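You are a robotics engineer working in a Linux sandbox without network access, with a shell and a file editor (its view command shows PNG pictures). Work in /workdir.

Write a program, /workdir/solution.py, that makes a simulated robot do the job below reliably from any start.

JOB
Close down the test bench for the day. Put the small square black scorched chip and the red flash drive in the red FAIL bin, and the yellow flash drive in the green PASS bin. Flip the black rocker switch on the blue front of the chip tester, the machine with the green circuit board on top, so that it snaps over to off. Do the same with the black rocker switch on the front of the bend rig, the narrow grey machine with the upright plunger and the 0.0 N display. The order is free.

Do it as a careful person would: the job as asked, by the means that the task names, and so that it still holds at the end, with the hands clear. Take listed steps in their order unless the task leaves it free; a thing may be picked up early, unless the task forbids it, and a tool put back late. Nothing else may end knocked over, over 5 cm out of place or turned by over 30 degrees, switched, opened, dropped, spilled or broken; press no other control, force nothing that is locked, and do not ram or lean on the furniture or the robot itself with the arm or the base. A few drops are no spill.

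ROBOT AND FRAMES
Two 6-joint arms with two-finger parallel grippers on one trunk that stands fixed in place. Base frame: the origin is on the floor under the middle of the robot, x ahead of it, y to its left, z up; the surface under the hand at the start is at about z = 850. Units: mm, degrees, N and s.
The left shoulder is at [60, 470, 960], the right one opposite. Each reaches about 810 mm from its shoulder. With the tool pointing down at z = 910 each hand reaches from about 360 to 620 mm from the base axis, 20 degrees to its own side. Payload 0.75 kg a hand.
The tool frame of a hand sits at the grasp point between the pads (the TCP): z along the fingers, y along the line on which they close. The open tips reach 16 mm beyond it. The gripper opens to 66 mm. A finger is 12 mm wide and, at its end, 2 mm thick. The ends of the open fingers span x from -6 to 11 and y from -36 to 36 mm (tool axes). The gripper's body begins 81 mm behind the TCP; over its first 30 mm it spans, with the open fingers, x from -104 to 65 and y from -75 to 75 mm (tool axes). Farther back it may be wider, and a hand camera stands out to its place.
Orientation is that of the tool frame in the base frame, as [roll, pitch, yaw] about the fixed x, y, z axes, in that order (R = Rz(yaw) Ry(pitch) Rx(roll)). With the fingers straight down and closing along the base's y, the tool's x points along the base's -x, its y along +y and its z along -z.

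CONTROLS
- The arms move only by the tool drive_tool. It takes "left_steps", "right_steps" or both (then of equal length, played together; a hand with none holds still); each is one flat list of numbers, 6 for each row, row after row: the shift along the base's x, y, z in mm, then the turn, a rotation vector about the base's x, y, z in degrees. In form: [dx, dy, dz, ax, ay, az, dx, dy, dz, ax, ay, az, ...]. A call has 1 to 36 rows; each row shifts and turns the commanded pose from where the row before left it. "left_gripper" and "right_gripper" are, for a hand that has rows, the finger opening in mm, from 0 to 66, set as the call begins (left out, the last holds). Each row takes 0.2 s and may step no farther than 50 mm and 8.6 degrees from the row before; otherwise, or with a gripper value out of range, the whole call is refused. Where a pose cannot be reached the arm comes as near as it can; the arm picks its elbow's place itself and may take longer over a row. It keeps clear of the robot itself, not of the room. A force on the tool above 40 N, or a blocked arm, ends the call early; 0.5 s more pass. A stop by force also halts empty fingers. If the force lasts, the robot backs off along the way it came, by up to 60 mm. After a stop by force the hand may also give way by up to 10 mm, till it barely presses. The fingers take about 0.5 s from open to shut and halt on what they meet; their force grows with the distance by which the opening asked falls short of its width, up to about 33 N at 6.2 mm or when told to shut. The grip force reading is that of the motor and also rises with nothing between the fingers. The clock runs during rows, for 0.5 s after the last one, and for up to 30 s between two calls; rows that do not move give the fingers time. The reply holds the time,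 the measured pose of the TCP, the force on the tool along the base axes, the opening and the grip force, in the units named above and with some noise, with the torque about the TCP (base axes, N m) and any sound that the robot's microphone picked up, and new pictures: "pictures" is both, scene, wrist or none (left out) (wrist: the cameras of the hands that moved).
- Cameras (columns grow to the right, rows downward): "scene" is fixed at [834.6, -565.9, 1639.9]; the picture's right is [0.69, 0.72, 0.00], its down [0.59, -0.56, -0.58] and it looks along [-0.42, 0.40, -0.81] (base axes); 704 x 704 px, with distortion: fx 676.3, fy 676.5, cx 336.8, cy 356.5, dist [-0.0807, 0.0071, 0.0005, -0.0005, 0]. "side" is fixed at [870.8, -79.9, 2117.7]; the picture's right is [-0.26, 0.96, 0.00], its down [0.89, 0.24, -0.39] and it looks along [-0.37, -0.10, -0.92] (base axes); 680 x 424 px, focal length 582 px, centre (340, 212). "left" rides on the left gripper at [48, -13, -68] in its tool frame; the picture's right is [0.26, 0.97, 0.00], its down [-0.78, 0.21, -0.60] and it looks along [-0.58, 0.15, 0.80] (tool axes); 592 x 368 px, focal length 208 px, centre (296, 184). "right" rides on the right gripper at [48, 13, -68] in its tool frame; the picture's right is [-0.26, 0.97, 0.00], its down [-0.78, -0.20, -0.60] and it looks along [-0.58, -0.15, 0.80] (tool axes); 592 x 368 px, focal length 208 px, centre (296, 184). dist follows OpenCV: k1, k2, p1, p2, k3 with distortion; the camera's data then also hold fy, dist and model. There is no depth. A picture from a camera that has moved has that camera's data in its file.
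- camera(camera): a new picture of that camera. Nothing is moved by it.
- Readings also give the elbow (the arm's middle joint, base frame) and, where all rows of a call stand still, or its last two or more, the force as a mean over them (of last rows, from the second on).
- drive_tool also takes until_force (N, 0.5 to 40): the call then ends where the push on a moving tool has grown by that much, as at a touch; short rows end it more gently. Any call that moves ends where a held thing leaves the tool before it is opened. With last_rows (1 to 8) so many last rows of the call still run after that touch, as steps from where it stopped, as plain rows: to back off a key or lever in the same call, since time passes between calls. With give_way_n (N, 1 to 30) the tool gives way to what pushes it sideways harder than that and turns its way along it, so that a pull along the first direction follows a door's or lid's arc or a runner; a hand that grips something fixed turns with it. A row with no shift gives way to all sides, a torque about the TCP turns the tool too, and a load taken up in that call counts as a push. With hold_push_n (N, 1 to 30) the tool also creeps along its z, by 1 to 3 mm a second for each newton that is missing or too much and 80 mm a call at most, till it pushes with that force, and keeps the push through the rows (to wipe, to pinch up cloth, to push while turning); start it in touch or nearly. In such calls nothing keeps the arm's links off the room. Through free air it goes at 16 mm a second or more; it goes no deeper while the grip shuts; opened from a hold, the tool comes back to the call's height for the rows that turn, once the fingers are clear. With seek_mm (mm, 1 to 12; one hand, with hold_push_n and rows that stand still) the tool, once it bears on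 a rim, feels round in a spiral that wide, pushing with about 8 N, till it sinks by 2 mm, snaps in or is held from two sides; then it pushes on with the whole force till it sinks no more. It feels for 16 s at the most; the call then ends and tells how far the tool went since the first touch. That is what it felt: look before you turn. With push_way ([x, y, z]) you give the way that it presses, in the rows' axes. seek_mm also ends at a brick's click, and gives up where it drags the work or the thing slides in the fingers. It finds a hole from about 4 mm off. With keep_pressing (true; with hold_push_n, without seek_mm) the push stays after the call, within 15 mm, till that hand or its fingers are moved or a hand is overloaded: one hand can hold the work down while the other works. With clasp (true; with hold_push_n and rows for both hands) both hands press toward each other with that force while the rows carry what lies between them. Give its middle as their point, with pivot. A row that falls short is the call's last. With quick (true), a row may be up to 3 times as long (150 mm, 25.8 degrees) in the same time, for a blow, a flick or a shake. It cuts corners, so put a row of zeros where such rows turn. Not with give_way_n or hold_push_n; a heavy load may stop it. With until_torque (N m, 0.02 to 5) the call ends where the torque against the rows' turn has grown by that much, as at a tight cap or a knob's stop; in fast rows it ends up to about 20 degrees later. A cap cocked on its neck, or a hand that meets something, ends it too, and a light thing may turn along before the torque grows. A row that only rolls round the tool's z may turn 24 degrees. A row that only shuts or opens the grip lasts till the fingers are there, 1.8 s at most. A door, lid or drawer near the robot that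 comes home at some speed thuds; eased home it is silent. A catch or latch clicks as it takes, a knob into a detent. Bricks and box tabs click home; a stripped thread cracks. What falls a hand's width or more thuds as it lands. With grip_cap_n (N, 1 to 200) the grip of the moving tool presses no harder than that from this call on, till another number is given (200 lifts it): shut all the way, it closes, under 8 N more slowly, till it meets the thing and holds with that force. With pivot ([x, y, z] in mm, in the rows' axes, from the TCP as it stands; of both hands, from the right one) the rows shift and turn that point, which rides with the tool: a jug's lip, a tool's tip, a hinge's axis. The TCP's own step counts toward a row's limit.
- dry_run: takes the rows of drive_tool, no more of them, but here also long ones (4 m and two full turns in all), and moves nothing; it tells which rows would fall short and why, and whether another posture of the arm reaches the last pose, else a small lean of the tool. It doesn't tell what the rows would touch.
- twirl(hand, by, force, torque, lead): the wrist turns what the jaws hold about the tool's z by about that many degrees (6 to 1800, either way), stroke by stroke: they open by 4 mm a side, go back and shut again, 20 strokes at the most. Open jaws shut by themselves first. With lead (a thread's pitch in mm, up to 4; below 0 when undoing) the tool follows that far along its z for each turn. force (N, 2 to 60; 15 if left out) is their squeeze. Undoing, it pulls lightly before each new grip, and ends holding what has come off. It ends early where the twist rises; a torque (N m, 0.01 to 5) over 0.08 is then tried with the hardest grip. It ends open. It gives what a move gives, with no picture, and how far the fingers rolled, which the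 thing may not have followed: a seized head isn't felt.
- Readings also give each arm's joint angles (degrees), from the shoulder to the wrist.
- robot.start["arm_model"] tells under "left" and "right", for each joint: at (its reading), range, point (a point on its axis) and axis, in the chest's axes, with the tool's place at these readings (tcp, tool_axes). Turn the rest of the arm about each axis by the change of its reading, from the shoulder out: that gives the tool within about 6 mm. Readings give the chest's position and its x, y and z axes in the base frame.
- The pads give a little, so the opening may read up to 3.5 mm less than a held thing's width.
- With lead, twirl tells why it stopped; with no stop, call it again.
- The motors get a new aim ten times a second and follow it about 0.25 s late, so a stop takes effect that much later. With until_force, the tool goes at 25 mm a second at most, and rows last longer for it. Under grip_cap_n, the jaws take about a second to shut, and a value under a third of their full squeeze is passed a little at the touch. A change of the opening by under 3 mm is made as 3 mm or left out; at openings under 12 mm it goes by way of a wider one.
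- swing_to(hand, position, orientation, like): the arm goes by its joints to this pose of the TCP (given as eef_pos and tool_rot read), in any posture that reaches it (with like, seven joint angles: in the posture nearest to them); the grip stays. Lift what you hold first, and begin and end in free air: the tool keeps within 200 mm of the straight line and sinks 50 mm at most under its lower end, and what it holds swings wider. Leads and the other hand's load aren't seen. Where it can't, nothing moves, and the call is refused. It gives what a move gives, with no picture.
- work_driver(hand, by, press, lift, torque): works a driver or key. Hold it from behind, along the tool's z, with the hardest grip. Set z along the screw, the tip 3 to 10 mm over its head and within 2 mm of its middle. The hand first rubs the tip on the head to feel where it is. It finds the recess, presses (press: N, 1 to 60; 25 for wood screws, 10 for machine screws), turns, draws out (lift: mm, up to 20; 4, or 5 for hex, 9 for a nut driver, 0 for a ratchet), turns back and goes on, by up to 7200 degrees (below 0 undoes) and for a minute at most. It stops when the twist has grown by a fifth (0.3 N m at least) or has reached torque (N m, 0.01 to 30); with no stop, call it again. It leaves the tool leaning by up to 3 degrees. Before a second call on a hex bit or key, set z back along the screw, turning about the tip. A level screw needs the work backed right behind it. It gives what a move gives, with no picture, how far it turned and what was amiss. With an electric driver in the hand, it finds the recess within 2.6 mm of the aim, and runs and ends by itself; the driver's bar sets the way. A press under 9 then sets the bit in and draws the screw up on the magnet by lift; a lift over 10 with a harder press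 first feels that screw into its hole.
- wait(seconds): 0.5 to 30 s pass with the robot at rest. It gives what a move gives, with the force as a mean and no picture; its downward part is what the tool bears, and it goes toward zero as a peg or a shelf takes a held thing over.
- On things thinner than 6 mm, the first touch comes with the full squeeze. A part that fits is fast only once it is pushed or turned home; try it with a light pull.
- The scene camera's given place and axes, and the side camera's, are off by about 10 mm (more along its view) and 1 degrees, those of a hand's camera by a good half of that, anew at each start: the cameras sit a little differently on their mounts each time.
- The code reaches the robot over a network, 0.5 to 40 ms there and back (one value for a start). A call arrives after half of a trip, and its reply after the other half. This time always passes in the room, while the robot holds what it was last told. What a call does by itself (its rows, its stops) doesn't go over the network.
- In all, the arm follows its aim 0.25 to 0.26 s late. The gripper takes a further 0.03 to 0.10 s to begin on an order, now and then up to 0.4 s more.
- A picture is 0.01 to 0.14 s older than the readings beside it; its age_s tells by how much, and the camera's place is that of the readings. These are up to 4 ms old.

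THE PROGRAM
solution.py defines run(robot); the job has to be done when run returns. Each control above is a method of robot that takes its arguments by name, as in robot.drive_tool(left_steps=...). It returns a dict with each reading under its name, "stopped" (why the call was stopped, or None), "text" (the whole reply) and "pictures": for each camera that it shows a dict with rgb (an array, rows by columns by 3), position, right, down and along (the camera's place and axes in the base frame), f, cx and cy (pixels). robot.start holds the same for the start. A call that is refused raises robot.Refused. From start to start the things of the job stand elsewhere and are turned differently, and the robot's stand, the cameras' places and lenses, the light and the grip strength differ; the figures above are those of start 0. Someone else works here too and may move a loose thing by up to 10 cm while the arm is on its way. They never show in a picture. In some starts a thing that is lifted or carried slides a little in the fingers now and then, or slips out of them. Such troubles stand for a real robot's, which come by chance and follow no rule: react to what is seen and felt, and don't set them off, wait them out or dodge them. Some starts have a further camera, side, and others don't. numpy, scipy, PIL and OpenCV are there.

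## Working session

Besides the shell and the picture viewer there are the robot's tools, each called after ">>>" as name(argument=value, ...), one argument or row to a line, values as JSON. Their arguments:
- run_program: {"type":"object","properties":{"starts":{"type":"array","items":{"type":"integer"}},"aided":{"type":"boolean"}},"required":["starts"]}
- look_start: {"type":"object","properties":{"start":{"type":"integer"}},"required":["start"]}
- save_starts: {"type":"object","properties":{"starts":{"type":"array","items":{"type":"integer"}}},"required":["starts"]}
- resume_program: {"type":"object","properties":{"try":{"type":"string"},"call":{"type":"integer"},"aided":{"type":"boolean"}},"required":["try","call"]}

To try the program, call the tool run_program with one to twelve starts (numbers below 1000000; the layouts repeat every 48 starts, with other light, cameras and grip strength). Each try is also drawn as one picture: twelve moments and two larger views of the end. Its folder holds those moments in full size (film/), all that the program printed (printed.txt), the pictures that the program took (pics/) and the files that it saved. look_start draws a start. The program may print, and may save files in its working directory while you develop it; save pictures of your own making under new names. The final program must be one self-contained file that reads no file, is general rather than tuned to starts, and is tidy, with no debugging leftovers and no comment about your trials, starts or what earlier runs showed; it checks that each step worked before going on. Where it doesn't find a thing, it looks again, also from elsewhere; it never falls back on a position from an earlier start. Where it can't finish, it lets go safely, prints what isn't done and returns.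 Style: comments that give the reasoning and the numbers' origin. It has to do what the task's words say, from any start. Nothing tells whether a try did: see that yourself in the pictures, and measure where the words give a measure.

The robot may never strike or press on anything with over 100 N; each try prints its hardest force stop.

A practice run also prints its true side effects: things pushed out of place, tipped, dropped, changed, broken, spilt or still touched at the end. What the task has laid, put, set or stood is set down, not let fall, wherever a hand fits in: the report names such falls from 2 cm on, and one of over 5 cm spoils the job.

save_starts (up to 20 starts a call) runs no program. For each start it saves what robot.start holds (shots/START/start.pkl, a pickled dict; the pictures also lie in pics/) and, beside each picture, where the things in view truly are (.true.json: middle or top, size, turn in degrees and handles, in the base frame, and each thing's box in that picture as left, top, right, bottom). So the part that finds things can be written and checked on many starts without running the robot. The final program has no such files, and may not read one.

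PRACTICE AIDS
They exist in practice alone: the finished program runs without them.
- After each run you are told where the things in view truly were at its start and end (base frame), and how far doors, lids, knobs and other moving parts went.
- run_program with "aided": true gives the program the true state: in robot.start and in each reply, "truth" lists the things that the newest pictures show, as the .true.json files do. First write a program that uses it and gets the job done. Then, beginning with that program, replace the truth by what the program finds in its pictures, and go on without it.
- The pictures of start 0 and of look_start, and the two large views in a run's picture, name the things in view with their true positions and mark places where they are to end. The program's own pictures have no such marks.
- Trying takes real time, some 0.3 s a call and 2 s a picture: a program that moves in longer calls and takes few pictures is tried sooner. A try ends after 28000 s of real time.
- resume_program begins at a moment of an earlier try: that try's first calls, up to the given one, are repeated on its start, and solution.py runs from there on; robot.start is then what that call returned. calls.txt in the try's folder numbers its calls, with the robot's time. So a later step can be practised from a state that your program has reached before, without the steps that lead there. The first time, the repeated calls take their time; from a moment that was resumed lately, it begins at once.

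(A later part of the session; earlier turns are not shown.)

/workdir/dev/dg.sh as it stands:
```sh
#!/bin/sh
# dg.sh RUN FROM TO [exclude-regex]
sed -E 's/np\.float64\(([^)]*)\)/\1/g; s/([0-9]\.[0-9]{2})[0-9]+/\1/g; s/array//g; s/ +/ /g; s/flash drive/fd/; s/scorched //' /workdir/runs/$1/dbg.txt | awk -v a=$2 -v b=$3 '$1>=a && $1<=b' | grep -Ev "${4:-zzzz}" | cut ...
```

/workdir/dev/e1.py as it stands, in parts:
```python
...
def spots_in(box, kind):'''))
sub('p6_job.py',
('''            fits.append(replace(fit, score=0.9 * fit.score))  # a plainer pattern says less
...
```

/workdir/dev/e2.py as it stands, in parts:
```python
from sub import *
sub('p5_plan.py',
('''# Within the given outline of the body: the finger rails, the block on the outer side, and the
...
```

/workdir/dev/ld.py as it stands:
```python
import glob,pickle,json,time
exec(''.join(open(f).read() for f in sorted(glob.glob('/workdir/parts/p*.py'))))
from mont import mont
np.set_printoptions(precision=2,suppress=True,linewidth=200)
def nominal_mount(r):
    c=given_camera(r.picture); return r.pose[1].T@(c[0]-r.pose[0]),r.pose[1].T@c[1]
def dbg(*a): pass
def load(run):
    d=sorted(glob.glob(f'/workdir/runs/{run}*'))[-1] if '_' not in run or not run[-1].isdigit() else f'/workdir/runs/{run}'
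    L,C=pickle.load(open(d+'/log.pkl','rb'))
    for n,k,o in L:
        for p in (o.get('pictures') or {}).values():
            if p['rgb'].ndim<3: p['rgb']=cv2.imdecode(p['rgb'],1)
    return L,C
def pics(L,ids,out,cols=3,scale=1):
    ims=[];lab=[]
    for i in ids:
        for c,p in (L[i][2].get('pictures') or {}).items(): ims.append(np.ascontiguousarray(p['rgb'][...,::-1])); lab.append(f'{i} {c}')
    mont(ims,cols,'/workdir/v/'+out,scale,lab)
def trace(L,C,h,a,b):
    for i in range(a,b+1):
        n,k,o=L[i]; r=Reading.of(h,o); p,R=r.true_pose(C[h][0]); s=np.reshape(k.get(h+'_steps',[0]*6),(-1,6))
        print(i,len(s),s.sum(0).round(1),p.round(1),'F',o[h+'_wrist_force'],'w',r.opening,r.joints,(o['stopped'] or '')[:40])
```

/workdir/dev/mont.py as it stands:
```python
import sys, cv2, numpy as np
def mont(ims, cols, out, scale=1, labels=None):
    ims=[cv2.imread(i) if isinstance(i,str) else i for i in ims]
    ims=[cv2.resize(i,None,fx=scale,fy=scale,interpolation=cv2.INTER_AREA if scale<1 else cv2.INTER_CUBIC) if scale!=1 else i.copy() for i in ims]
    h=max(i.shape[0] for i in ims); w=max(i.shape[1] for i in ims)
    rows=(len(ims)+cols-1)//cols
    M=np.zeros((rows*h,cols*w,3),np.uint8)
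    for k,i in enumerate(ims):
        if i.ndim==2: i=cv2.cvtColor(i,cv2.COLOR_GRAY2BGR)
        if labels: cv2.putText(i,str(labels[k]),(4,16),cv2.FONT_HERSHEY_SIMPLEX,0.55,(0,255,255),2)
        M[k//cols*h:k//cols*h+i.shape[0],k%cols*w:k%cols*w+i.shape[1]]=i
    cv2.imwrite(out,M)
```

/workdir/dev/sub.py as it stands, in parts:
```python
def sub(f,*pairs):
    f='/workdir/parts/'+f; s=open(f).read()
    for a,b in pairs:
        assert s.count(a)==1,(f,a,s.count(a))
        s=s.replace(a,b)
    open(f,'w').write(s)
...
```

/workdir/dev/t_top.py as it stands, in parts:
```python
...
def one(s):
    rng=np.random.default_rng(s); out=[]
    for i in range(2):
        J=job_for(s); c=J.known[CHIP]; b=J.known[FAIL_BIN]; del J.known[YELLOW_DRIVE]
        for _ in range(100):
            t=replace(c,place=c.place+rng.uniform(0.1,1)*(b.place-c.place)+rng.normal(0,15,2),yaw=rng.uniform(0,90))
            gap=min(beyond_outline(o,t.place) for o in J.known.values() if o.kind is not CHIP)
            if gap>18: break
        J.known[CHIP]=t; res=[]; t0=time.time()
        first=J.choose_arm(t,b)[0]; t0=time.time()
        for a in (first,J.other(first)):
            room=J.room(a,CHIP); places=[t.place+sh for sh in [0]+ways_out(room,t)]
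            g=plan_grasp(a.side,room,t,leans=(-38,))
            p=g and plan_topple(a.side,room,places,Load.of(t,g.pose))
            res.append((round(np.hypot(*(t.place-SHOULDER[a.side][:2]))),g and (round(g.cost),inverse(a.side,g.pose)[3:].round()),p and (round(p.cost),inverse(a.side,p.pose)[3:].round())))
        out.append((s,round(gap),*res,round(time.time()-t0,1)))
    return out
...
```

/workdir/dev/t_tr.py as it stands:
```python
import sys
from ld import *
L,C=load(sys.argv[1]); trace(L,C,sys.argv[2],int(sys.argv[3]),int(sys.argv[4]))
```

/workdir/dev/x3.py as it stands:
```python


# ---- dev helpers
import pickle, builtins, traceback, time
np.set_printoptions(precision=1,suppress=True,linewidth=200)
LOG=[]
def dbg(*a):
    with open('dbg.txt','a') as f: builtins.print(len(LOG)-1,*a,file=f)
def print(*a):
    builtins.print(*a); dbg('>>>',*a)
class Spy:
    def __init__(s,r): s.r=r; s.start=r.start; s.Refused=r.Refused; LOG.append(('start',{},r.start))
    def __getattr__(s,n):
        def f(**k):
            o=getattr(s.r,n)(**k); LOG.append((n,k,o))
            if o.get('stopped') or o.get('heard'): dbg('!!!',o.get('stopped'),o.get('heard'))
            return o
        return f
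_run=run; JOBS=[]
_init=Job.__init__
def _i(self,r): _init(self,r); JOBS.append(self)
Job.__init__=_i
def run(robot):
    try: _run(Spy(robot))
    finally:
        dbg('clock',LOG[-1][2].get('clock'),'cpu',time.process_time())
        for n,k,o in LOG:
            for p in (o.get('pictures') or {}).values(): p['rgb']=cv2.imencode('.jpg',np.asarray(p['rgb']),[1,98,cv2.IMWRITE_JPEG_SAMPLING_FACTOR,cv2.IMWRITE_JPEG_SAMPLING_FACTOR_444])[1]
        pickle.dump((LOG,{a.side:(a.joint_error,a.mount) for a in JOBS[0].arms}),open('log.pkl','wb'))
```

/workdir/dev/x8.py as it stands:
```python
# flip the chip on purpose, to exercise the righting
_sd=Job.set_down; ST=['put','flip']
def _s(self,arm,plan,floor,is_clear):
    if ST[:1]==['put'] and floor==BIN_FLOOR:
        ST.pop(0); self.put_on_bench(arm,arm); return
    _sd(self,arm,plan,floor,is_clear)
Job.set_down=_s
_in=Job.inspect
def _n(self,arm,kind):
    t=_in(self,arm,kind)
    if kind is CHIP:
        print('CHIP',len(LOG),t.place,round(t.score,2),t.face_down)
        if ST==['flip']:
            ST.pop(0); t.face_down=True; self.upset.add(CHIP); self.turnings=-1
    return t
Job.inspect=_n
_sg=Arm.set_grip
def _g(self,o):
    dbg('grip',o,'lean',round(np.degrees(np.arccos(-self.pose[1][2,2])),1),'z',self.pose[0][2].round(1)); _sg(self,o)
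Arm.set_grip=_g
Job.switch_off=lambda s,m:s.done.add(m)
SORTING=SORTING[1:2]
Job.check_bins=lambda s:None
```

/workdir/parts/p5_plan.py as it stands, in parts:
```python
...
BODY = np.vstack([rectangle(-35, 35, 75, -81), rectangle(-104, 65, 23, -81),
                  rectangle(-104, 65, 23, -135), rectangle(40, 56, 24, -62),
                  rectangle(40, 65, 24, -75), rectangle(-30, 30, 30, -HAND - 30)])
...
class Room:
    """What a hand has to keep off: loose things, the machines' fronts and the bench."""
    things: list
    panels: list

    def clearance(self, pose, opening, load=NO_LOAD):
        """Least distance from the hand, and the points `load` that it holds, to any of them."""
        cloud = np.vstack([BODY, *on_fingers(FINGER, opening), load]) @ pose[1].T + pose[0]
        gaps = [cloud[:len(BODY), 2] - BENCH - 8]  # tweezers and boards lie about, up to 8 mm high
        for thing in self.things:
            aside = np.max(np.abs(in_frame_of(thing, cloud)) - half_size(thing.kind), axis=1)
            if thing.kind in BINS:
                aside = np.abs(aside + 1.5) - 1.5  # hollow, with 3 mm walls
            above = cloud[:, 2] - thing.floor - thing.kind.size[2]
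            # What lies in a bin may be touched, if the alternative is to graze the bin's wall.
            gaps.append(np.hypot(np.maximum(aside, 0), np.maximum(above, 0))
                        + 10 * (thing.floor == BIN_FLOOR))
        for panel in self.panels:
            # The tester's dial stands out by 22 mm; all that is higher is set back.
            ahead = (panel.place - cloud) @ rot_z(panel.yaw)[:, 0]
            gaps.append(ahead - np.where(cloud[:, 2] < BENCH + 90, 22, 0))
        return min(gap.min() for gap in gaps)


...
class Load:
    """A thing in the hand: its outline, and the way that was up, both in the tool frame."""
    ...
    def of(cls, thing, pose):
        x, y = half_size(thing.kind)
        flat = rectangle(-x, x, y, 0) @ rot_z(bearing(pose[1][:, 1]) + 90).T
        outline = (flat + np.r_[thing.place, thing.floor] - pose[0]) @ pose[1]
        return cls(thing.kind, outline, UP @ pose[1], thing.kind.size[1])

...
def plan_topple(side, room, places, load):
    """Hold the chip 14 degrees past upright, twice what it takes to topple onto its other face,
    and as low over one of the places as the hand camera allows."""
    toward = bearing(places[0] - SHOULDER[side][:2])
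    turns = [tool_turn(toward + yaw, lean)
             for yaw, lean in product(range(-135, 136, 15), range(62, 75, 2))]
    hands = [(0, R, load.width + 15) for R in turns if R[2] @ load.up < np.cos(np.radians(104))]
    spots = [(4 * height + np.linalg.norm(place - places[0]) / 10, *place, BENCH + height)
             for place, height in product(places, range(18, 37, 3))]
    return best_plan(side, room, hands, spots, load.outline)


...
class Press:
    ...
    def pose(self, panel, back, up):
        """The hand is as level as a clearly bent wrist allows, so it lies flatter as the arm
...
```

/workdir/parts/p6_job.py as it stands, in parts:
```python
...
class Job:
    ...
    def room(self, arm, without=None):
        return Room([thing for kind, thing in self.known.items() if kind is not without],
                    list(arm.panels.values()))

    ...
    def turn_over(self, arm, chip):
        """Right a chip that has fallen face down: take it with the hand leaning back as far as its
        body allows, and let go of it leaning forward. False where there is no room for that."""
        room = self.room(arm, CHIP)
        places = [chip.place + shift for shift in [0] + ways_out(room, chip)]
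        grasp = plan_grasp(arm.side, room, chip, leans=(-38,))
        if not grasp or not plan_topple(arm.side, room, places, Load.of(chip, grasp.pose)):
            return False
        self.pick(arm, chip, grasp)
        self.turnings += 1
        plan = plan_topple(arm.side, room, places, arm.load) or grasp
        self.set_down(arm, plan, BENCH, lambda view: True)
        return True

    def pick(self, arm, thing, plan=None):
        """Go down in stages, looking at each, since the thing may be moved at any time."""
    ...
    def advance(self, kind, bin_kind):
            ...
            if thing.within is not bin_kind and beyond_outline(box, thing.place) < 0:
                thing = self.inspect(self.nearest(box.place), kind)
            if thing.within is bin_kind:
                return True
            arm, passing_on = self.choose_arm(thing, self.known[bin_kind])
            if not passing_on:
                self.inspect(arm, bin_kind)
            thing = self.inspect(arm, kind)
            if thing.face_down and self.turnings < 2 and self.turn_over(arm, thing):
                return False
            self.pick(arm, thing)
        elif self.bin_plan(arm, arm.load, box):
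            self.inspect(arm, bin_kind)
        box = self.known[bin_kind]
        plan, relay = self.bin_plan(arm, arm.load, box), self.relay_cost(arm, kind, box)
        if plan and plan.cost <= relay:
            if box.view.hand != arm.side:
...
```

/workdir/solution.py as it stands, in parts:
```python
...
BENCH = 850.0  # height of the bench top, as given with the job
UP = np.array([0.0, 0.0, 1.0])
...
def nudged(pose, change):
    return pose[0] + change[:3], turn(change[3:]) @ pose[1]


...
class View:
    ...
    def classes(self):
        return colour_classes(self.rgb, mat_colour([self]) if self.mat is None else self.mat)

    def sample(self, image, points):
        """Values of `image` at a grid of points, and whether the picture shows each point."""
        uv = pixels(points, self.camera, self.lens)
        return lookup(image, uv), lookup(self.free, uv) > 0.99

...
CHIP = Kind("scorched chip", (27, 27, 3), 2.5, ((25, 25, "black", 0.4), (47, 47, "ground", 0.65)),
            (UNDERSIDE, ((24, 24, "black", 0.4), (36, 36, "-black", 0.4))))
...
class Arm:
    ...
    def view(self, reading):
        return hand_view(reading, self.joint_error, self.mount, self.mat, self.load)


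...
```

View /workdir/v/a.png

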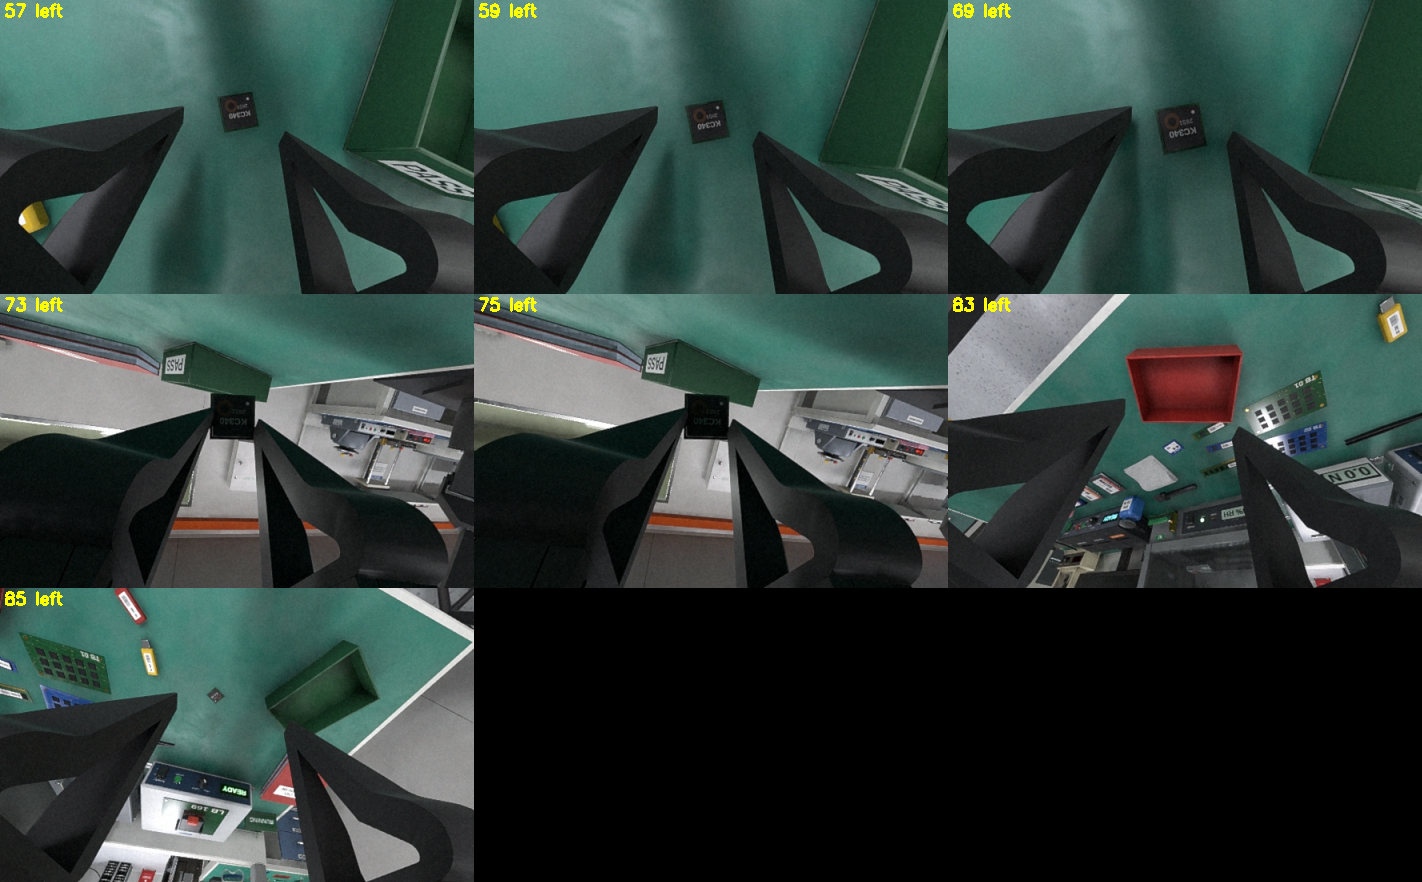

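```bash
cd /workdir/dev; python3 t_tr.py 023_start31 left 63 75; python3 t_tr.py 023_start27 right 70 83; python3 -c "
from ld import *
L,C=load('023_start31'); pics(L,[61,65,74],'a.png',3,0.8)"
```

```text
63 4 [ -3.9 -13.5 -21.6  -0.4  -0.1  -0.7] [557.2 299.4 886.6] F [18.5, -1.5, 0.0] w 50.7 [ -6.   44.5  61.7 -33.7  84.6 -65.4] 
64 1 [0. 0. 0. 0. 0. 0.] [557.1 299.3 886.5] F [15.3, -0.4, -0.3] w 50.7 [ -6.   44.5  61.7 -33.7  84.6 -65.4] 
65 6 [ -3.9  -8.5 -22.   -0.1   1.2  -0.1] [554.9 290.1 879. ] F [5.5, 1.0, 4.9] w 50.7 [ -7.   44.6  63.1 -34.1  82.7 -64.9] 
66 2 [ 0.  0. -3.  0.  0.  0.] [553.2 290.2 875.9] F [2.8, -0.3, 4.8] w 50.7 [ -7.   44.6  63.8 -34.2  82.2 -64.5] 
67 2 [ 0.  0. -3.  0.  0.  0.] [552.7 290.2 873.3] F [3.7, 0.4, 5.3] w 50.7 [ -7.   44.6  64.3 -34.2  81.7 -64.1] 
68 2 [ 0.  0. -3.  0.  0.  0.] [553.  290.1 871.1] F [4.5, 0.2, 5.9] w 50.7 [ -7.   44.7  64.4 -34.2  81.4 -63.9] 
69 2 [ 0.  0. -3.  0.  0.  0.] [552.7 290.1 867.4] F [3.0, 0.6, 4.9] w 50.7 [ -7.   45.   64.7 -34.3  81.  -63.7] 
70 2 [ 0.  0. -3.  0.  0.  0.] [553.1 290.1 865.7] F [2.4, 0.0, 6.1] w 50.7 [ -7.   45.1  64.7 -34.3  80.8 -63.6] 
71 2 [ 0.  0. -3.  0.  0.  0.] [553.7 289.9 865.5] F [1.0, 1.3, 7.9] w 50.7 [ -7.   45.2  64.7 -34.4  80.6 -63.7] 
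72 2 [ 0.  0. -3.  0.  0.  0.] [554.  289.8 865.4] F [-9.7, 1.5, 10.4] w 50.7 [ -7.   45.2  64.7 -34.4  80.5 -63.7] 
73 1 [0. 0. 0. 0. 0. 0.] [554.  289.8 865.4] F [-9.2, 2.3, 10.7] w 50.7 [ -7.   45.2  64.7 -34.4  80.5 -63.7] 
74 4 [0. 0. 0. 0. 0. 0.] [554.8 289.6 865.4] F [-21.3, 3.1, 9.6] w 0.0 [ -7.   45.2  64.6 -34.4  80.5 -63.9] 
75 4 [0. 0. 0. 0. 0. 0.] [555.5 289.2 865.1] F [6.8, 0.4, 12.0] w 51.1 [ -7.   45.3  64.6 -34.4  80.2 -64.1] 
70 3 [ -7.  -10.1  -8.    1.5  -1.1   0.2] [ 299.3 -167.6  876.9] F [14.0, 19.1, -4.3] w 51.0 [ 51.7  38.7  75.   -3.1 102.7  -1.1] 
71 1 [0. 0. 0. 0. 0. 0.] [ 299.3 -167.7  876.8] F [13.6, 17.4, -3.2] w 51.0 [ 51.7  38.7  75.   -3.1 102.6  -1.1] 
72 4 [ -3.6  -6.3 -12.4   0.1   0.1   0.2] [ 294.7 -173.5  865.5] F [12.6, 17.3, -5.2] w 51.0 [51.7 38.3 78.2 -3.1 99.9 -1.1] 
73 2 [ 0.   0.  -2.1  0.   0.   0. ] [ 294.1 -174.2  863.7] F [13.1, 17.8, -3.6] w 51.0 [51.7 38.2 78.7 -3.1 99.3 -1. ] 
74 2 [ 0.   0.  -2.1  0.   0.   0. ] [ 294.1 -174.2  863.7] F [10.8, 14.4, -3.7] w 51.0 [51.7 38.2 78.7 -3.1 99.3 -1. ] 
75 2 [ 0.   0.  -2.1  0.   0.   0. ] [ 294.2 -174.2  863.7] F [11.1, 15.8, -1.0] w 51.0 [51.7 38.2 78.7 -3.1 99.3 -1.1] 
76 2 [ 0.   0.  -2.1  0.   0.   0. ] [ 294.2 -174.2  863.6] F [10.7, 15.2, 2.7] w 51.0 [51.7 38.1 78.8 -3.1 99.1 -1.2] 
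77 2 [ 0.   0.  -2.1  0.   0.   0. ] [ 294.2 -174.2  863.6] F [9.7, 13.5, 3.6] w 51.0 [51.7 38.  78.8 -3.1 99.  -1.3] 
78 2 [ 0.   0.  -2.1  0.   0.   0. ] [ 294.2 -174.2  863.6] F [10.2, 13.9, 7.8] w 51.0 [51.7 37.7 79.3 -3.  98.5 -1.4] 
79 2 [ 0.   0.  -2.1  0.   0.   0. ] [ 294.2 -174.2  863.6] F [5.2, 7.5, 8.9] w 51.0 [51.7 37.7 79.3 -3.  98.5 -1.4] 
80 2 [ 0.   0.  -2.1  0.   0.   0. ] [ 294.2 -174.2  863.6] F [6.2, 7.4, 11.8] w 51.0 [51.7 37.7 79.3 -3.  98.4 -1.5] 
81 1 [0. 0. 0. 0. 0. 0.] [ 294.2 -174.2  863.6] F [3.0, 3.9, 11.8] w 51.0 [51.7 37.7 79.3 -3.  98.4 -1.5] 
82 4 [0. 0. 0. 0. 0. 0.] [ 293.5 -173.1  863.3] F [8.4, 12.8, 12.4] w 25.8 [51.7 37.7 79.3 -2.8 98.3 -1.3] 
83 8 [26.1 32.8 80.   0.   0.   0. ] [ 322.5 -140.2  937.6] F [-16.4, -18.7, -2.8] w 25.8 [ 51.7  41.2  57.5  -3.3 115.7  -2.2] Traceback (most recent call last):
  File "<string>", line 3, in <module>
    L,C=load('023_start31'); pics(L,[61,65,74],'a.png',3,0.8)
                             ~~~~^^^^^^^^^^^^^^^^^^^^^^^^^^^^
  File "/workdir/dev/ld.py", line 19, in pics
    mont(ims,cols,'/workdir/v/'+out,scale,lab)
    ~~~~^^^^^^^^^^^^^^^^^^^^^^^^^^^^^^^^^^^^^^
  File "/workdir/dev/mont.py", line 5, in mont
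    h=max(i.shape[0] for i in ims); w=max(i.shape[1] for i in ims)
ValueError: max() iterable argument is empty
```

View /workdir/v/a.png

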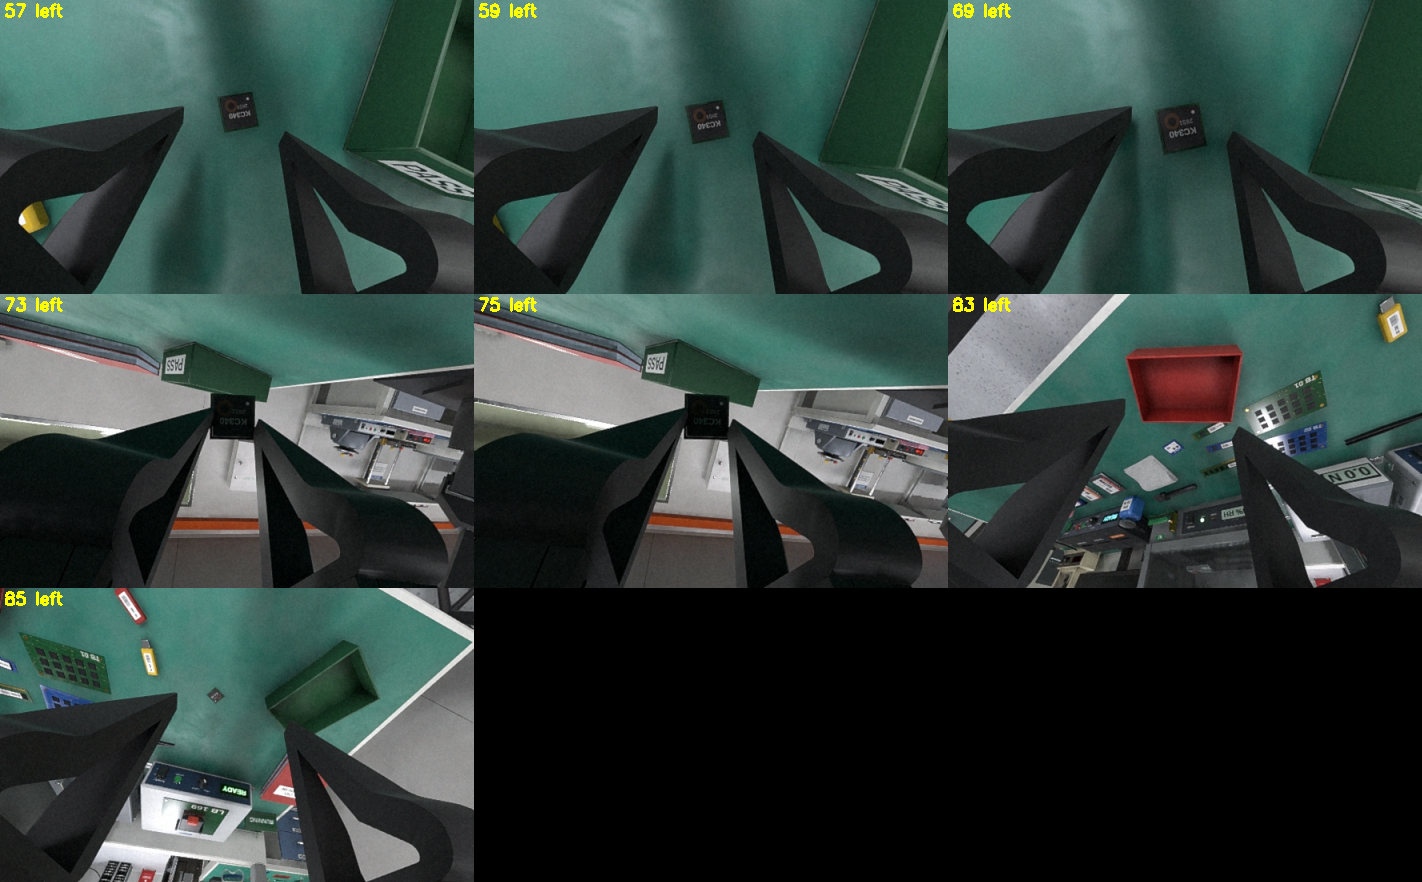

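```bash
cd /workdir/dev && cat > e3.py <<'EOF'
from sub import *
sub('p5_plan.py',
('''    panels: list

    def clearance''','''    panels: list
    view: View = None  # shows where the mat is bare, for a hand whose body has to go very low

    def litter(self, points):
        """Height of what else may lie under some points: tweezers and boards up to 8 mm among
        the work, books and boxes of 30 mm round it."""
        if self.view is None:
            return 8
        below = points[None] * [1, 1, 0] + BENCH * UP
        mat, shown = self.view.sample(self.view.classes["mat"], below)
        return 30 * (shown & (mat < 0.2))[0]

    def clearance'''),
('''        gaps = [cloud[:len(BODY), 2] - BENCH - 8]  # tweezers and boards lie about, up to 8 mm high
''','''        gaps = [cloud[:len(BODY), 2] - BENCH - self.litter(cloud[:len(BODY)])]
'''),
('''    """Hold the chip 14 degrees past upright, twice what it takes to topple onto its other face,
    and as low over one of the places as the hand camera allows."""''',
'''    """Hold the chip 10 degrees past upright (at 6 it topples onto its other face), as low over
    one of the places as the hand camera allows, so that it does not tumble on."""'''),
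("range(62, 75, 2))]","range(60, 69))]"),
("np.radians(104)","np.radians(100)"),
("range(18, 37, 3)","range(2, 17, 2)"))
sub('p6_job.py',
('''        room = self.room(arm, CHIP)
''','''        room = replace(self.room(arm, CHIP), view=chip.view)
'''),
('''        if not grasp or not plan_topple(arm.side, room, places, Load.of(chip, grasp.pose)):
            return False
        self.pick(arm, chip, grasp)
        self.turnings += 1
''','''        if grasp:  # held 5 mm off its middle, the chip hangs lower
            grasp.pose = nudged(grasp.pose, np.r_[-8 * grasp.pose[1][:2, 2], 0, 0, 0, 0])
        if not grasp or not plan_topple(arm.side, room, places, Load.of(chip, grasp.pose)):
            return False
        self.turnings += 1
        self.pick(arm, chip, grasp)
'''),
("self.turnings < 2","self.turnings < 3"))
EOF
PYTHONPATH=. python3 e3.py; sed -i 's/^            p=g and plan_topple/            if g: g.pose=nudged(g.pose, np.r_[-8*g.pose[1][:2,2],0,0,0,0])\n&/; 2a ld.Room.litter=lambda s,p:0' t_top.py; python3 t_top.py | tail -8; cd ..; cat parts/p*.py dev/x3.py dev/x8.py > solution.py; python3 -m py_compile solution.py
```

```text
(33, 58, (412, (68, ([-41.,  68., -56.])), (83, ([-54.,  90., 136.]))), (913, None, None), 0.8)
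(34, 130, (535, (70, ([-45.,  58., -82.])), (82, ([-64.,  82., 118.]))), (826, None, None), 0.9)
(35, 27, (516, (81, ([-43.,  65., -74.])), (82, ([-57.,  96., 120.]))), (866, None, None), 0.8)
(36, 31, (494, (114, ([-28., 104., -49.])), (82, ([-57.,  94., 124.]))), (861, None, None), 0.8)
(37, 81, (457, (68, ([-35.,  81., -55.])), (83, ([-55.,  92., 129.]))), (950, None, None), 0.9)
(38, 86, (496, (102, ([-28., 105., -49.])), (82, ([-57.,  95., 123.]))), (676, (74, ([ -29.,   45., -131.])), (80, ([-71.,  54.,  97.]))), 1.4)
(39, 71, (484, (71, ([-56.,  32., -89.])), (83, ([-56.,  94., 125.]))), (829, None, None), 0.9)
80 77 76 77
```

```bash
cd /workdir; sed -i 's/spots = \[(4 \* height + np/spots = [(6 * height + np/' parts/p5_plan.py; cat parts/p*.py dev/x3.py dev/x8.py > solution.py; python3 -m py_compile solution.py
```

```text
(no output)
```

>>> run_program(
  starts=[31,27,20],
  aided=true,
)

```text
start 31: the program ran to its end; ended at 288 s after 163 calls; force stops 0; side effects: chip d was dropped, not set down; scorched chip was let fall 10 cm into its place; picture: runs/024_start31/film.png
truly, at the start (base frame, mm): chip tester power switch middle [732.0, 133.0, 888.0], turned to 7.0 degrees (shut -7.0, open 7.0); bend rig power switch middle [719.0, -100.0, 883.0], turned to 7.0 degrees (shut -7.0, open 7.0); flash drive middle [311.0, 96.0, 855.0], turned 149.0 degrees; fail bin middle [278.0, -131.0, 875.0], turned -176.0 degrees; flash drive middle [527.0, 153.0, 855.0], turned -42.0 degrees; pass bin middle [396.0, 320.0, 875.0], turned 150.0 degrees; scorched chip middle [554.0, 79.0, 852.0], turned 18.0 degrees; flash module middle [507.0, -198.0, 851.0], turned -88.0 degrees; test board middle [535.0, -54.0, 852.0],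 turned -90.0 degrees; flash module middle [562.0, -196.0, 851.0], turned -99.0 degrees; memory card middle [506.0, -298.0, 852.0], turned -83.0 degrees; test bench drives drawer middle [368.0, 176.0, 667.0], slid to 0.0 (shut 0.0, open 380.0); test board middle [639.0, -65.0, 852.0], turned -97.0 degrees; memory module middle [630.0, -225.0, 852.0], turned -91.0 degrees
truly, at the end (base frame, mm): chip tester power switch middle [732.0, 133.0, 888.0], turned to 7.0 degrees (shut -7.0, open 7.0); bend rig power switch middle [719.0, -100.0, 883.0], turned to 7.0 degrees (shut -7.0, open 7.0); flash drive middle [311.0, 96.0, 855.0], turned 149.0 degrees; fail bin middle [278.0, -131.0, 875.0], turned -176.0 degrees; flash drive middle [527.0, 153.0, 855.0], turned -42.0 degrees; pass bin middle [396.0, 320.0, 875.0], turned 150.0 degrees; scorched chip middle [267.0, -78.0, 855.0], turned -178.0 degrees; cleanroom wiper middle [536.0, -415.0, 853.0], its own corners [[482.0, -361.0, 851.0], [480.0, -367.0, 851.0], [485.0, -369.0, 852.0], [492.0, -365.0, 854.0]], 30% lying open; solid-state drive middle [521.0, -574.0, 855.0], turned -1.0 degrees; memory card middle [506.0, -298.0, 852.0], turned -83.0 degrees; solid-state drive middle [515.0, -679.0, 855.0], turned -4.0 degrees; solvent dispenser middle [632.0, -565.0, 894.0], turned -93.0 degrees; log book middle [681.0, 510.0, 874.0], turned -91.0 degrees; antistatic brush middle [660.0, -410.0, 857.0], turned -90.0 degrees; log book middle [680.0, 510.0, 858.0], turned -91.0 degrees; flash module middle [507.0, -198.0, 851.0], turned -88.0 degrees
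truly, parts that move: chip tester power switch turns from -7 (shut) to 7 (open) degrees: 7 at the start, 7 to 7 on the way, 7 at the end; bend rig power switch turns from -7 (shut) to 7 (open) degrees: 7 at the start, 7 to 7 on the way, 7 at the end; test bench drives drawer slides from 0 (shut) to 380 (open) mm: 0 at the start, 0 to 0 on the way, 0 at the end; desiccator nitrogen valve turns from 0 (shut) to 90 (open) degrees: -0 at the start, -0 to -0 on the way, -0 at the end; chip tester test dial turns from -30 (shut) to 30 (open) degrees: -30 at the start, -30 to -30 on the way, -30 at the end; chip tester start button slides from 0 (shut) to 2 (open) mm: -0 at the start, -0 to -0 on the way, -0 at the end; bend rig zero button slides from 0 (shut) to 2 (open) mm: -0 at the start, -0 to -0 on the way, -0 at the end; chip tester socket lid turns from 0 (shut) to 105 (open) degrees: -0 at the start, -0 to -0 on the way, -0 at the end
CHIP 25 [547.8  69.8] 0.86 False
CHIP 57 [551.1 279.7] 0.86 False
Setback: the fingers missed the scorched chip.
CHIP 78 [551.3 279.9] 0.86 False
Setback: the scorched chip left the fingers.
CHIP 99 [461.2 150.8] 0.81 True
CHIP 128 [468.2 156.4] 0.78 False
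Setback: the scorched chip left the fingers.
CHIP 163 [266.2 -77.8] 0.87 False
Not done: the scorched chip fell into its bin instead of being set down.

start 27: the program ran to its end; ended at 256 s after 156 calls; force stops 0; side effects: none; picture: runs/024_start27/film.png
truly, at the start (base frame, mm): chip tester power switch middle [715.0, -260.0, 888.0], turned to 7.0 degrees (shut -7.0, open 7.0); bend rig power switch middle [703.0, -493.0, 883.0], turned to 7.0 degrees (shut -7.0, open 7.0); flash drive middle [472.0, -250.0, 855.0], turned -172.0 degrees; fail bin middle [341.0, -511.0, 875.0], turned 60.0 degrees; flash drive middle [555.0, -284.0, 855.0], turned -119.0 degrees; pass bin middle [480.0, -84.0, 875.0], turned 176.0 degrees; scorched chip middle [497.0, -326.0, 852.0], turned 92.0 degrees; test board middle [518.0, -437.0, 852.0], turned -90.0 degrees; flash module middle [491.0, -581.0, 851.0], turned -88.0 degrees; flash module middle [546.0, -579.0, 851.0], turned -99.0 degrees; memory card middle [491.0, -681.0, 852.0], turned -83.0 degrees; test board middle [623.0, -448.0, 852.0], turned -97.0 degrees; memory module middle [614.0, -607.0, 852.0], turned -91.0 degrees; plastic tweezers middle [666.0, -295.0, 854.0], turned -85.0 degrees; bend rig zero button middle [707.0, -452.0, 894.0], slid to -0.0 (shut 0.0, open 2.0)
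truly, at the end (base frame, mm): chip tester power switch middle [715.0, -260.0, 888.0], turned to 7.0 degrees (shut -7.0, open 7.0); bend rig power switch middle [703.0, -493.0, 883.0], turned to 7.0 degrees (shut -7.0, open 7.0); flash drive middle [472.0, -250.0, 855.0], turned -172.0 degrees; fail bin middle [341.0, -511.0, 875.0], turned 60.0 degrees; flash drive middle [555.0, -284.0, 855.0], turned -119.0 degrees; pass bin middle [480.0, -84.0, 875.0], turned 176.0 degrees; scorched chip middle [332.0, -506.0, 855.0], turned 145.0 degrees; flash module middle [491.0, -581.0, 851.0], turned -88.0 degrees; test board middle [518.0, -437.0, 852.0], turned -90.0 degrees; flash module middle [546.0, -579.0, 851.0], turned -99.0 degrees; memory card middle [491.0, -681.0, 852.0], turned -83.0 degrees; test board middle [623.0, -448.0, 852.0], turned -97.0 degrees; memory module middle [614.0, -607.0, 852.0], turned -91.0 degrees; bend rig zero button middle [707.0, -452.0, 894.0], slid to -0.0 (shut 0.0, open 2.0); plastic tweezers middle [666.0, -295.0, 854.0], turned -85.0 degrees; cleanroom wiper middle [520.0, -809.0, 853.0], its own corners [[466.0, -755.0, 851.0], [464.0, -761.0, 851.0], [469.0, -763.0, 852.0], [476.0, -759.0, 854.0]], 30% lying open
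truly, parts that move: chip tester power switch turns from -7 (shut) to 7 (open) degrees: 7 at the start, 7 to 7 on the way, 7 at the end; bend rig power switch turns from -7 (shut) to 7 (open) degrees: 7 at the start, 7 to 7 on the way, 7 at the end; bend rig zero button slides from 0 (shut) to 2 (open) mm: -0 at the start, -0 to -0 on the way, -0 at the end; bend rig ram slides from 0 (shut) to 20 (open) mm: -0 at the start, -0 to -0 on the way, -0 at the end; chip tester start button slides from 0 (shut) to 2 (open) mm: -0 at the start, -0 to -0 on the way, -0 at the end; chip tester test dial turns from -30 (shut) to 30 (open) degrees: -30 at the start, -30 to -30 on the way, -30 at the end; desiccator door turns from 0 (shut) to 105 (open) degrees: 0 at the start, 0 to 0 on the way, 0 at the end; test bench drives drawer slides from 0 (shut) to 380 (open) mm: 0 at the start, 0 to 0 on the way, 0 at the end
CHIP 25 [ 490.5 -318. ] 0.85 False
Setback: the scorched chip has moved.
CHIP 36 [ 419.2 -347.2] 0.85 False
CHIP 65 [ 291.1 -181.6] 0.81 False
CHIP 99 [ 301.1 -180.1] 0.81 True
CHIP 132 [ 313.6 -178.6] 0.81 False
CHIP 156 [ 328.8 -500.2] 0.88 False
The bench is closed down.

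start 20: the program ran to its end; ended at 168 s after 105 calls; force stops 0; side effects: none; picture: runs/024_start20/film.png
truly, at the start (base frame, mm): chip tester power switch middle [743.0, 486.0, 888.0], turned to 7.0 degrees (shut -7.0, open 7.0); bend rig power switch middle [766.0, 254.0, 883.0], turned to 7.0 degrees (shut -7.0, open 7.0); flash drive middle [407.0, 367.0, 855.0], turned -130.0 degrees; fail bin middle [436.0, 125.0, 875.0], turned 156.0 degrees; flash drive middle [476.0, 406.0, 855.0], turned -158.0 degrees; pass bin middle [403.0, 712.0, 875.0], turned 67.0 degrees; scorched chip middle [541.0, 385.0, 852.0], turned -117.0 degrees; memory card middle [568.0, 24.0, 852.0], turned -74.0 degrees; flash module middle [553.0, 123.0, 851.0], turned -79.0 degrees; test board middle [559.0, 269.0, 852.0], turned -81.0 degrees; flash module middle [608.0, 133.0, 851.0], turned -90.0 degrees; cleanroom wiper middle [632.0, -86.0, 853.0], its own corners [[571.0, -41.0, 851.0], [569.0, -47.0, 851.0], [574.0, -48.0, 852.0], [581.0, -43.0, 854.0]], 30% lying open; plastic tweezers middle [684.0, 432.0, 854.0], turned -76.0 degrees; test board middle [664.0, 274.0, 852.0], turned -88.0 degrees; memory module middle [680.0, 115.0, 852.0], turned -82.0 degrees; chip tester start button middle [741.0, 529.0, 899.0], slid to -0.0 (shut 0.0, open 2.0)
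truly, at the end (base frame, mm): chip tester power switch middle [743.0, 486.0, 888.0], turned to 7.0 degrees (shut -7.0, open 7.0); bend rig power switch middle [766.0, 254.0, 883.0], turned to 7.0 degrees (shut -7.0, open 7.0); flash drive middle [407.0, 367.0, 855.0], turned -130.0 degrees; fail bin middle [436.0, 125.0, 875.0], turned 156.0 degrees; flash drive middle [476.0, 406.0, 855.0], turned -158.0 degrees; pass bin middle [403.0, 712.0, 875.0], turned 67.0 degrees; scorched chip middle [441.0, 138.0, 855.0], turned -121.0 degrees; solid-state drive middle [645.0, -456.0, 855.0], turned 6.0 degrees; solid-state drive middle [635.0, -351.0, 855.0], turned 5.0 degrees; test board middle [559.0, 269.0, 852.0], turned -81.0 degrees; antistatic foam pad middle [674.0, -574.0, 863.0]; plastic tweezers middle [684.0, 432.0, 854.0], turned -76.0 degrees; solid-state drive middle [625.0, -247.0, 855.0], turned 8.0 degrees; test bench drives drawer middle [376.0, 472.0, 667.0], slid to 0.0 (shut 0.0, open 380.0); chip tester start button middle [741.0, 529.0, 899.0], slid to -0.0 (shut 0.0, open 2.0); chip tester test dial middle [726.0, 595.0, 894.0], turned to -30.0 degrees (shut -30.0, open 30.0)
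truly, parts that move: chip tester power switch turns from -7 (shut) to 7 (open) degrees: 7 at the start, 7 to 7 on the way, 7 at the end; bend rig power switch turns from -7 (shut) to 7 (open) degrees: 7 at the start, 7 to 7 on the way, 7 at the end; chip tester start button slides from 0 (shut) to 2 (open) mm: -0 at the start, -0 to -0 on the way, -0 at the end; test bench drives drawer slides from 0 (shut) to 380 (open) mm: 0 at the start, 0 to 0 on the way, 0 at the end; bend rig zero button slides from 0 (shut) to 2 (open) mm: -0 at the start, -0 to -0 on the way, -0 at the end; chip tester test dial turns from -30 (shut) to 30 (open) degrees: -30 at the start, -30 to -30 on the way, -30 at the end; bend rig ram slides from 0 (shut) to 20 (open) mm: -0 at the start, -0 to -0 on the way, -0 at the end
CHIP 25 [543.8 378.8] 0.85 False
CHIP 56 [430.4 540.8] 0.84 False
Setback: the fingers missed the scorched chip.
CHIP 80 [414.6 547.1] 0.82 False
CHIP 105 [441.2 132.2] 0.84 False
The bench is closed down.
```

```bash
cd /workdir; sh dev/dg.sh 024_start31 57 163 'see|choice|close'; echo;  sh dev/dg.sh 024_start20 56 80 'see|choice'; cd dev; python3 -c "
from ld import *
from mont import mont
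L,C=load('024_start31'); M,_=load('024_start20')
ims=[]
for X,r in ((L,range(56,72)),(M,range(55,76))):
    I=[i for i in r if X[i][2].get('pictures')]; print(I)
    ims+=[np.ascontiguousarray(X[i][2]['pictures']['left']['rgb'][...,::-1]) for i in (I[0],I[-1])]
mont(ims,2,'/workdir/v/a.png',1,['']*4)"
```

```text
68 landed 2.97
69 grip 0 lean 37.6 z 867.3
70 width 0.0
70 grip 51.0 lean 37.6 z 867.3
71 >>> Setback: the fingers missed the chip.
77 >>> CHIP 78 [551.3 279.9] 0.86 False
77 grasp 0.07 [553.6 279. 866. ] 51.0 [-21.2 40.7 65.3 0. 74. 0.8]
88 landed -3.06
89 grip 0 lean 0.4 z 862.9
90 width 25.9
92 release 68.70 [ 266.7 -103.5 873.1] [-69.3 53.6 40.2 -2.8 76.5 16.3]
93 !!! stopped in row 7 (left hand): the held thing left the tool; the commanded pose is now the measured one None
94 >>> Setback: the chip left the fingers.
98 >>> CHIP 99 [461.2 150.8] 0.81 True
98 grasp 82.24 [455.2 138.6 864.5] 51.0 [-52.3 50.7 55.2 33.5 92.7 59.7]
111 landed -3.60
112 grip 0 lean 38.0 z 860.9
113 width 25.9
115 release 79.36 [468.1 159.5 878.9] [-18.4 52. 62.6 -56.3 94.6 121.1]
121 landed 1.08
121 grip 40.9 lean 62.0 z 876.3
127 >>> CHIP 128 [468.2 156.4] 0.78 False
127 grasp 57.41 [470.7 156.1 866. ] 59.0 [-37.4 38.1 70.1 0. 71.8 -28.4]
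137 landed -3.08
138 grip 0 lean 0.2 z 862.9
139 width 25.9
141 release 69.80 [ 266.7 -104.5 873.1] [-69.3 54. 39.5 -2.8 76.9 16.2]
142 !!! stopped in row 13 (left hand): the held thing left the tool; the commanded pose is now the measured one None
143 >>> Setback: the chip left the fingers.
160 cal right 8 [ 50.9 12.7 -76.7] [ 0. 0.7 -0.5 -0.4 0.8 0.4] 516
160 panel chip tester [742.7 133.2 884.6] -2.9 0.82
160 panel bend rig [ 726.8 -100.3 880.5] -2.5 0.86
162 >>> CHIP 163 [266.2 -77.8] 0.87 False
163 >>> Not done: the chip fell into its bin instead of being set down.
163 clock 287.5 cpu 45.23

58 close 1 [ 1.2 -1.8] 1 0.82 [0.1 0.9 0.1]
60 close 0.45 [ 0.9 -1.9] 1 0.83 [ -0.8 -2.4 -11.3]
62 close 0.18 [ 0.5 -2.1] 1 0.82 [ 0.3 -1.3 0.4]
71 landed -1.92
72 close 0 [ 0.6 -1.8] 0 0.82 [-0.8 1.2 -1.9]
72 grip 0 lean 36.6 z 862.5
73 width 0.0
73 grip 59.0 lean 36.2 z 862.7
74 >>> Setback: the fingers missed the chip.
79 >>> CHIP 80 [414.6 547.1] 0.82 False
79 grasp 0.55 [417. 547.9 866. ] 51.0 [ 12.3 12.2 113.5 0. 54.3 -6.7]
[56, 60, 62, 64, 69]
[55, 58, 60, 62, 72]
```

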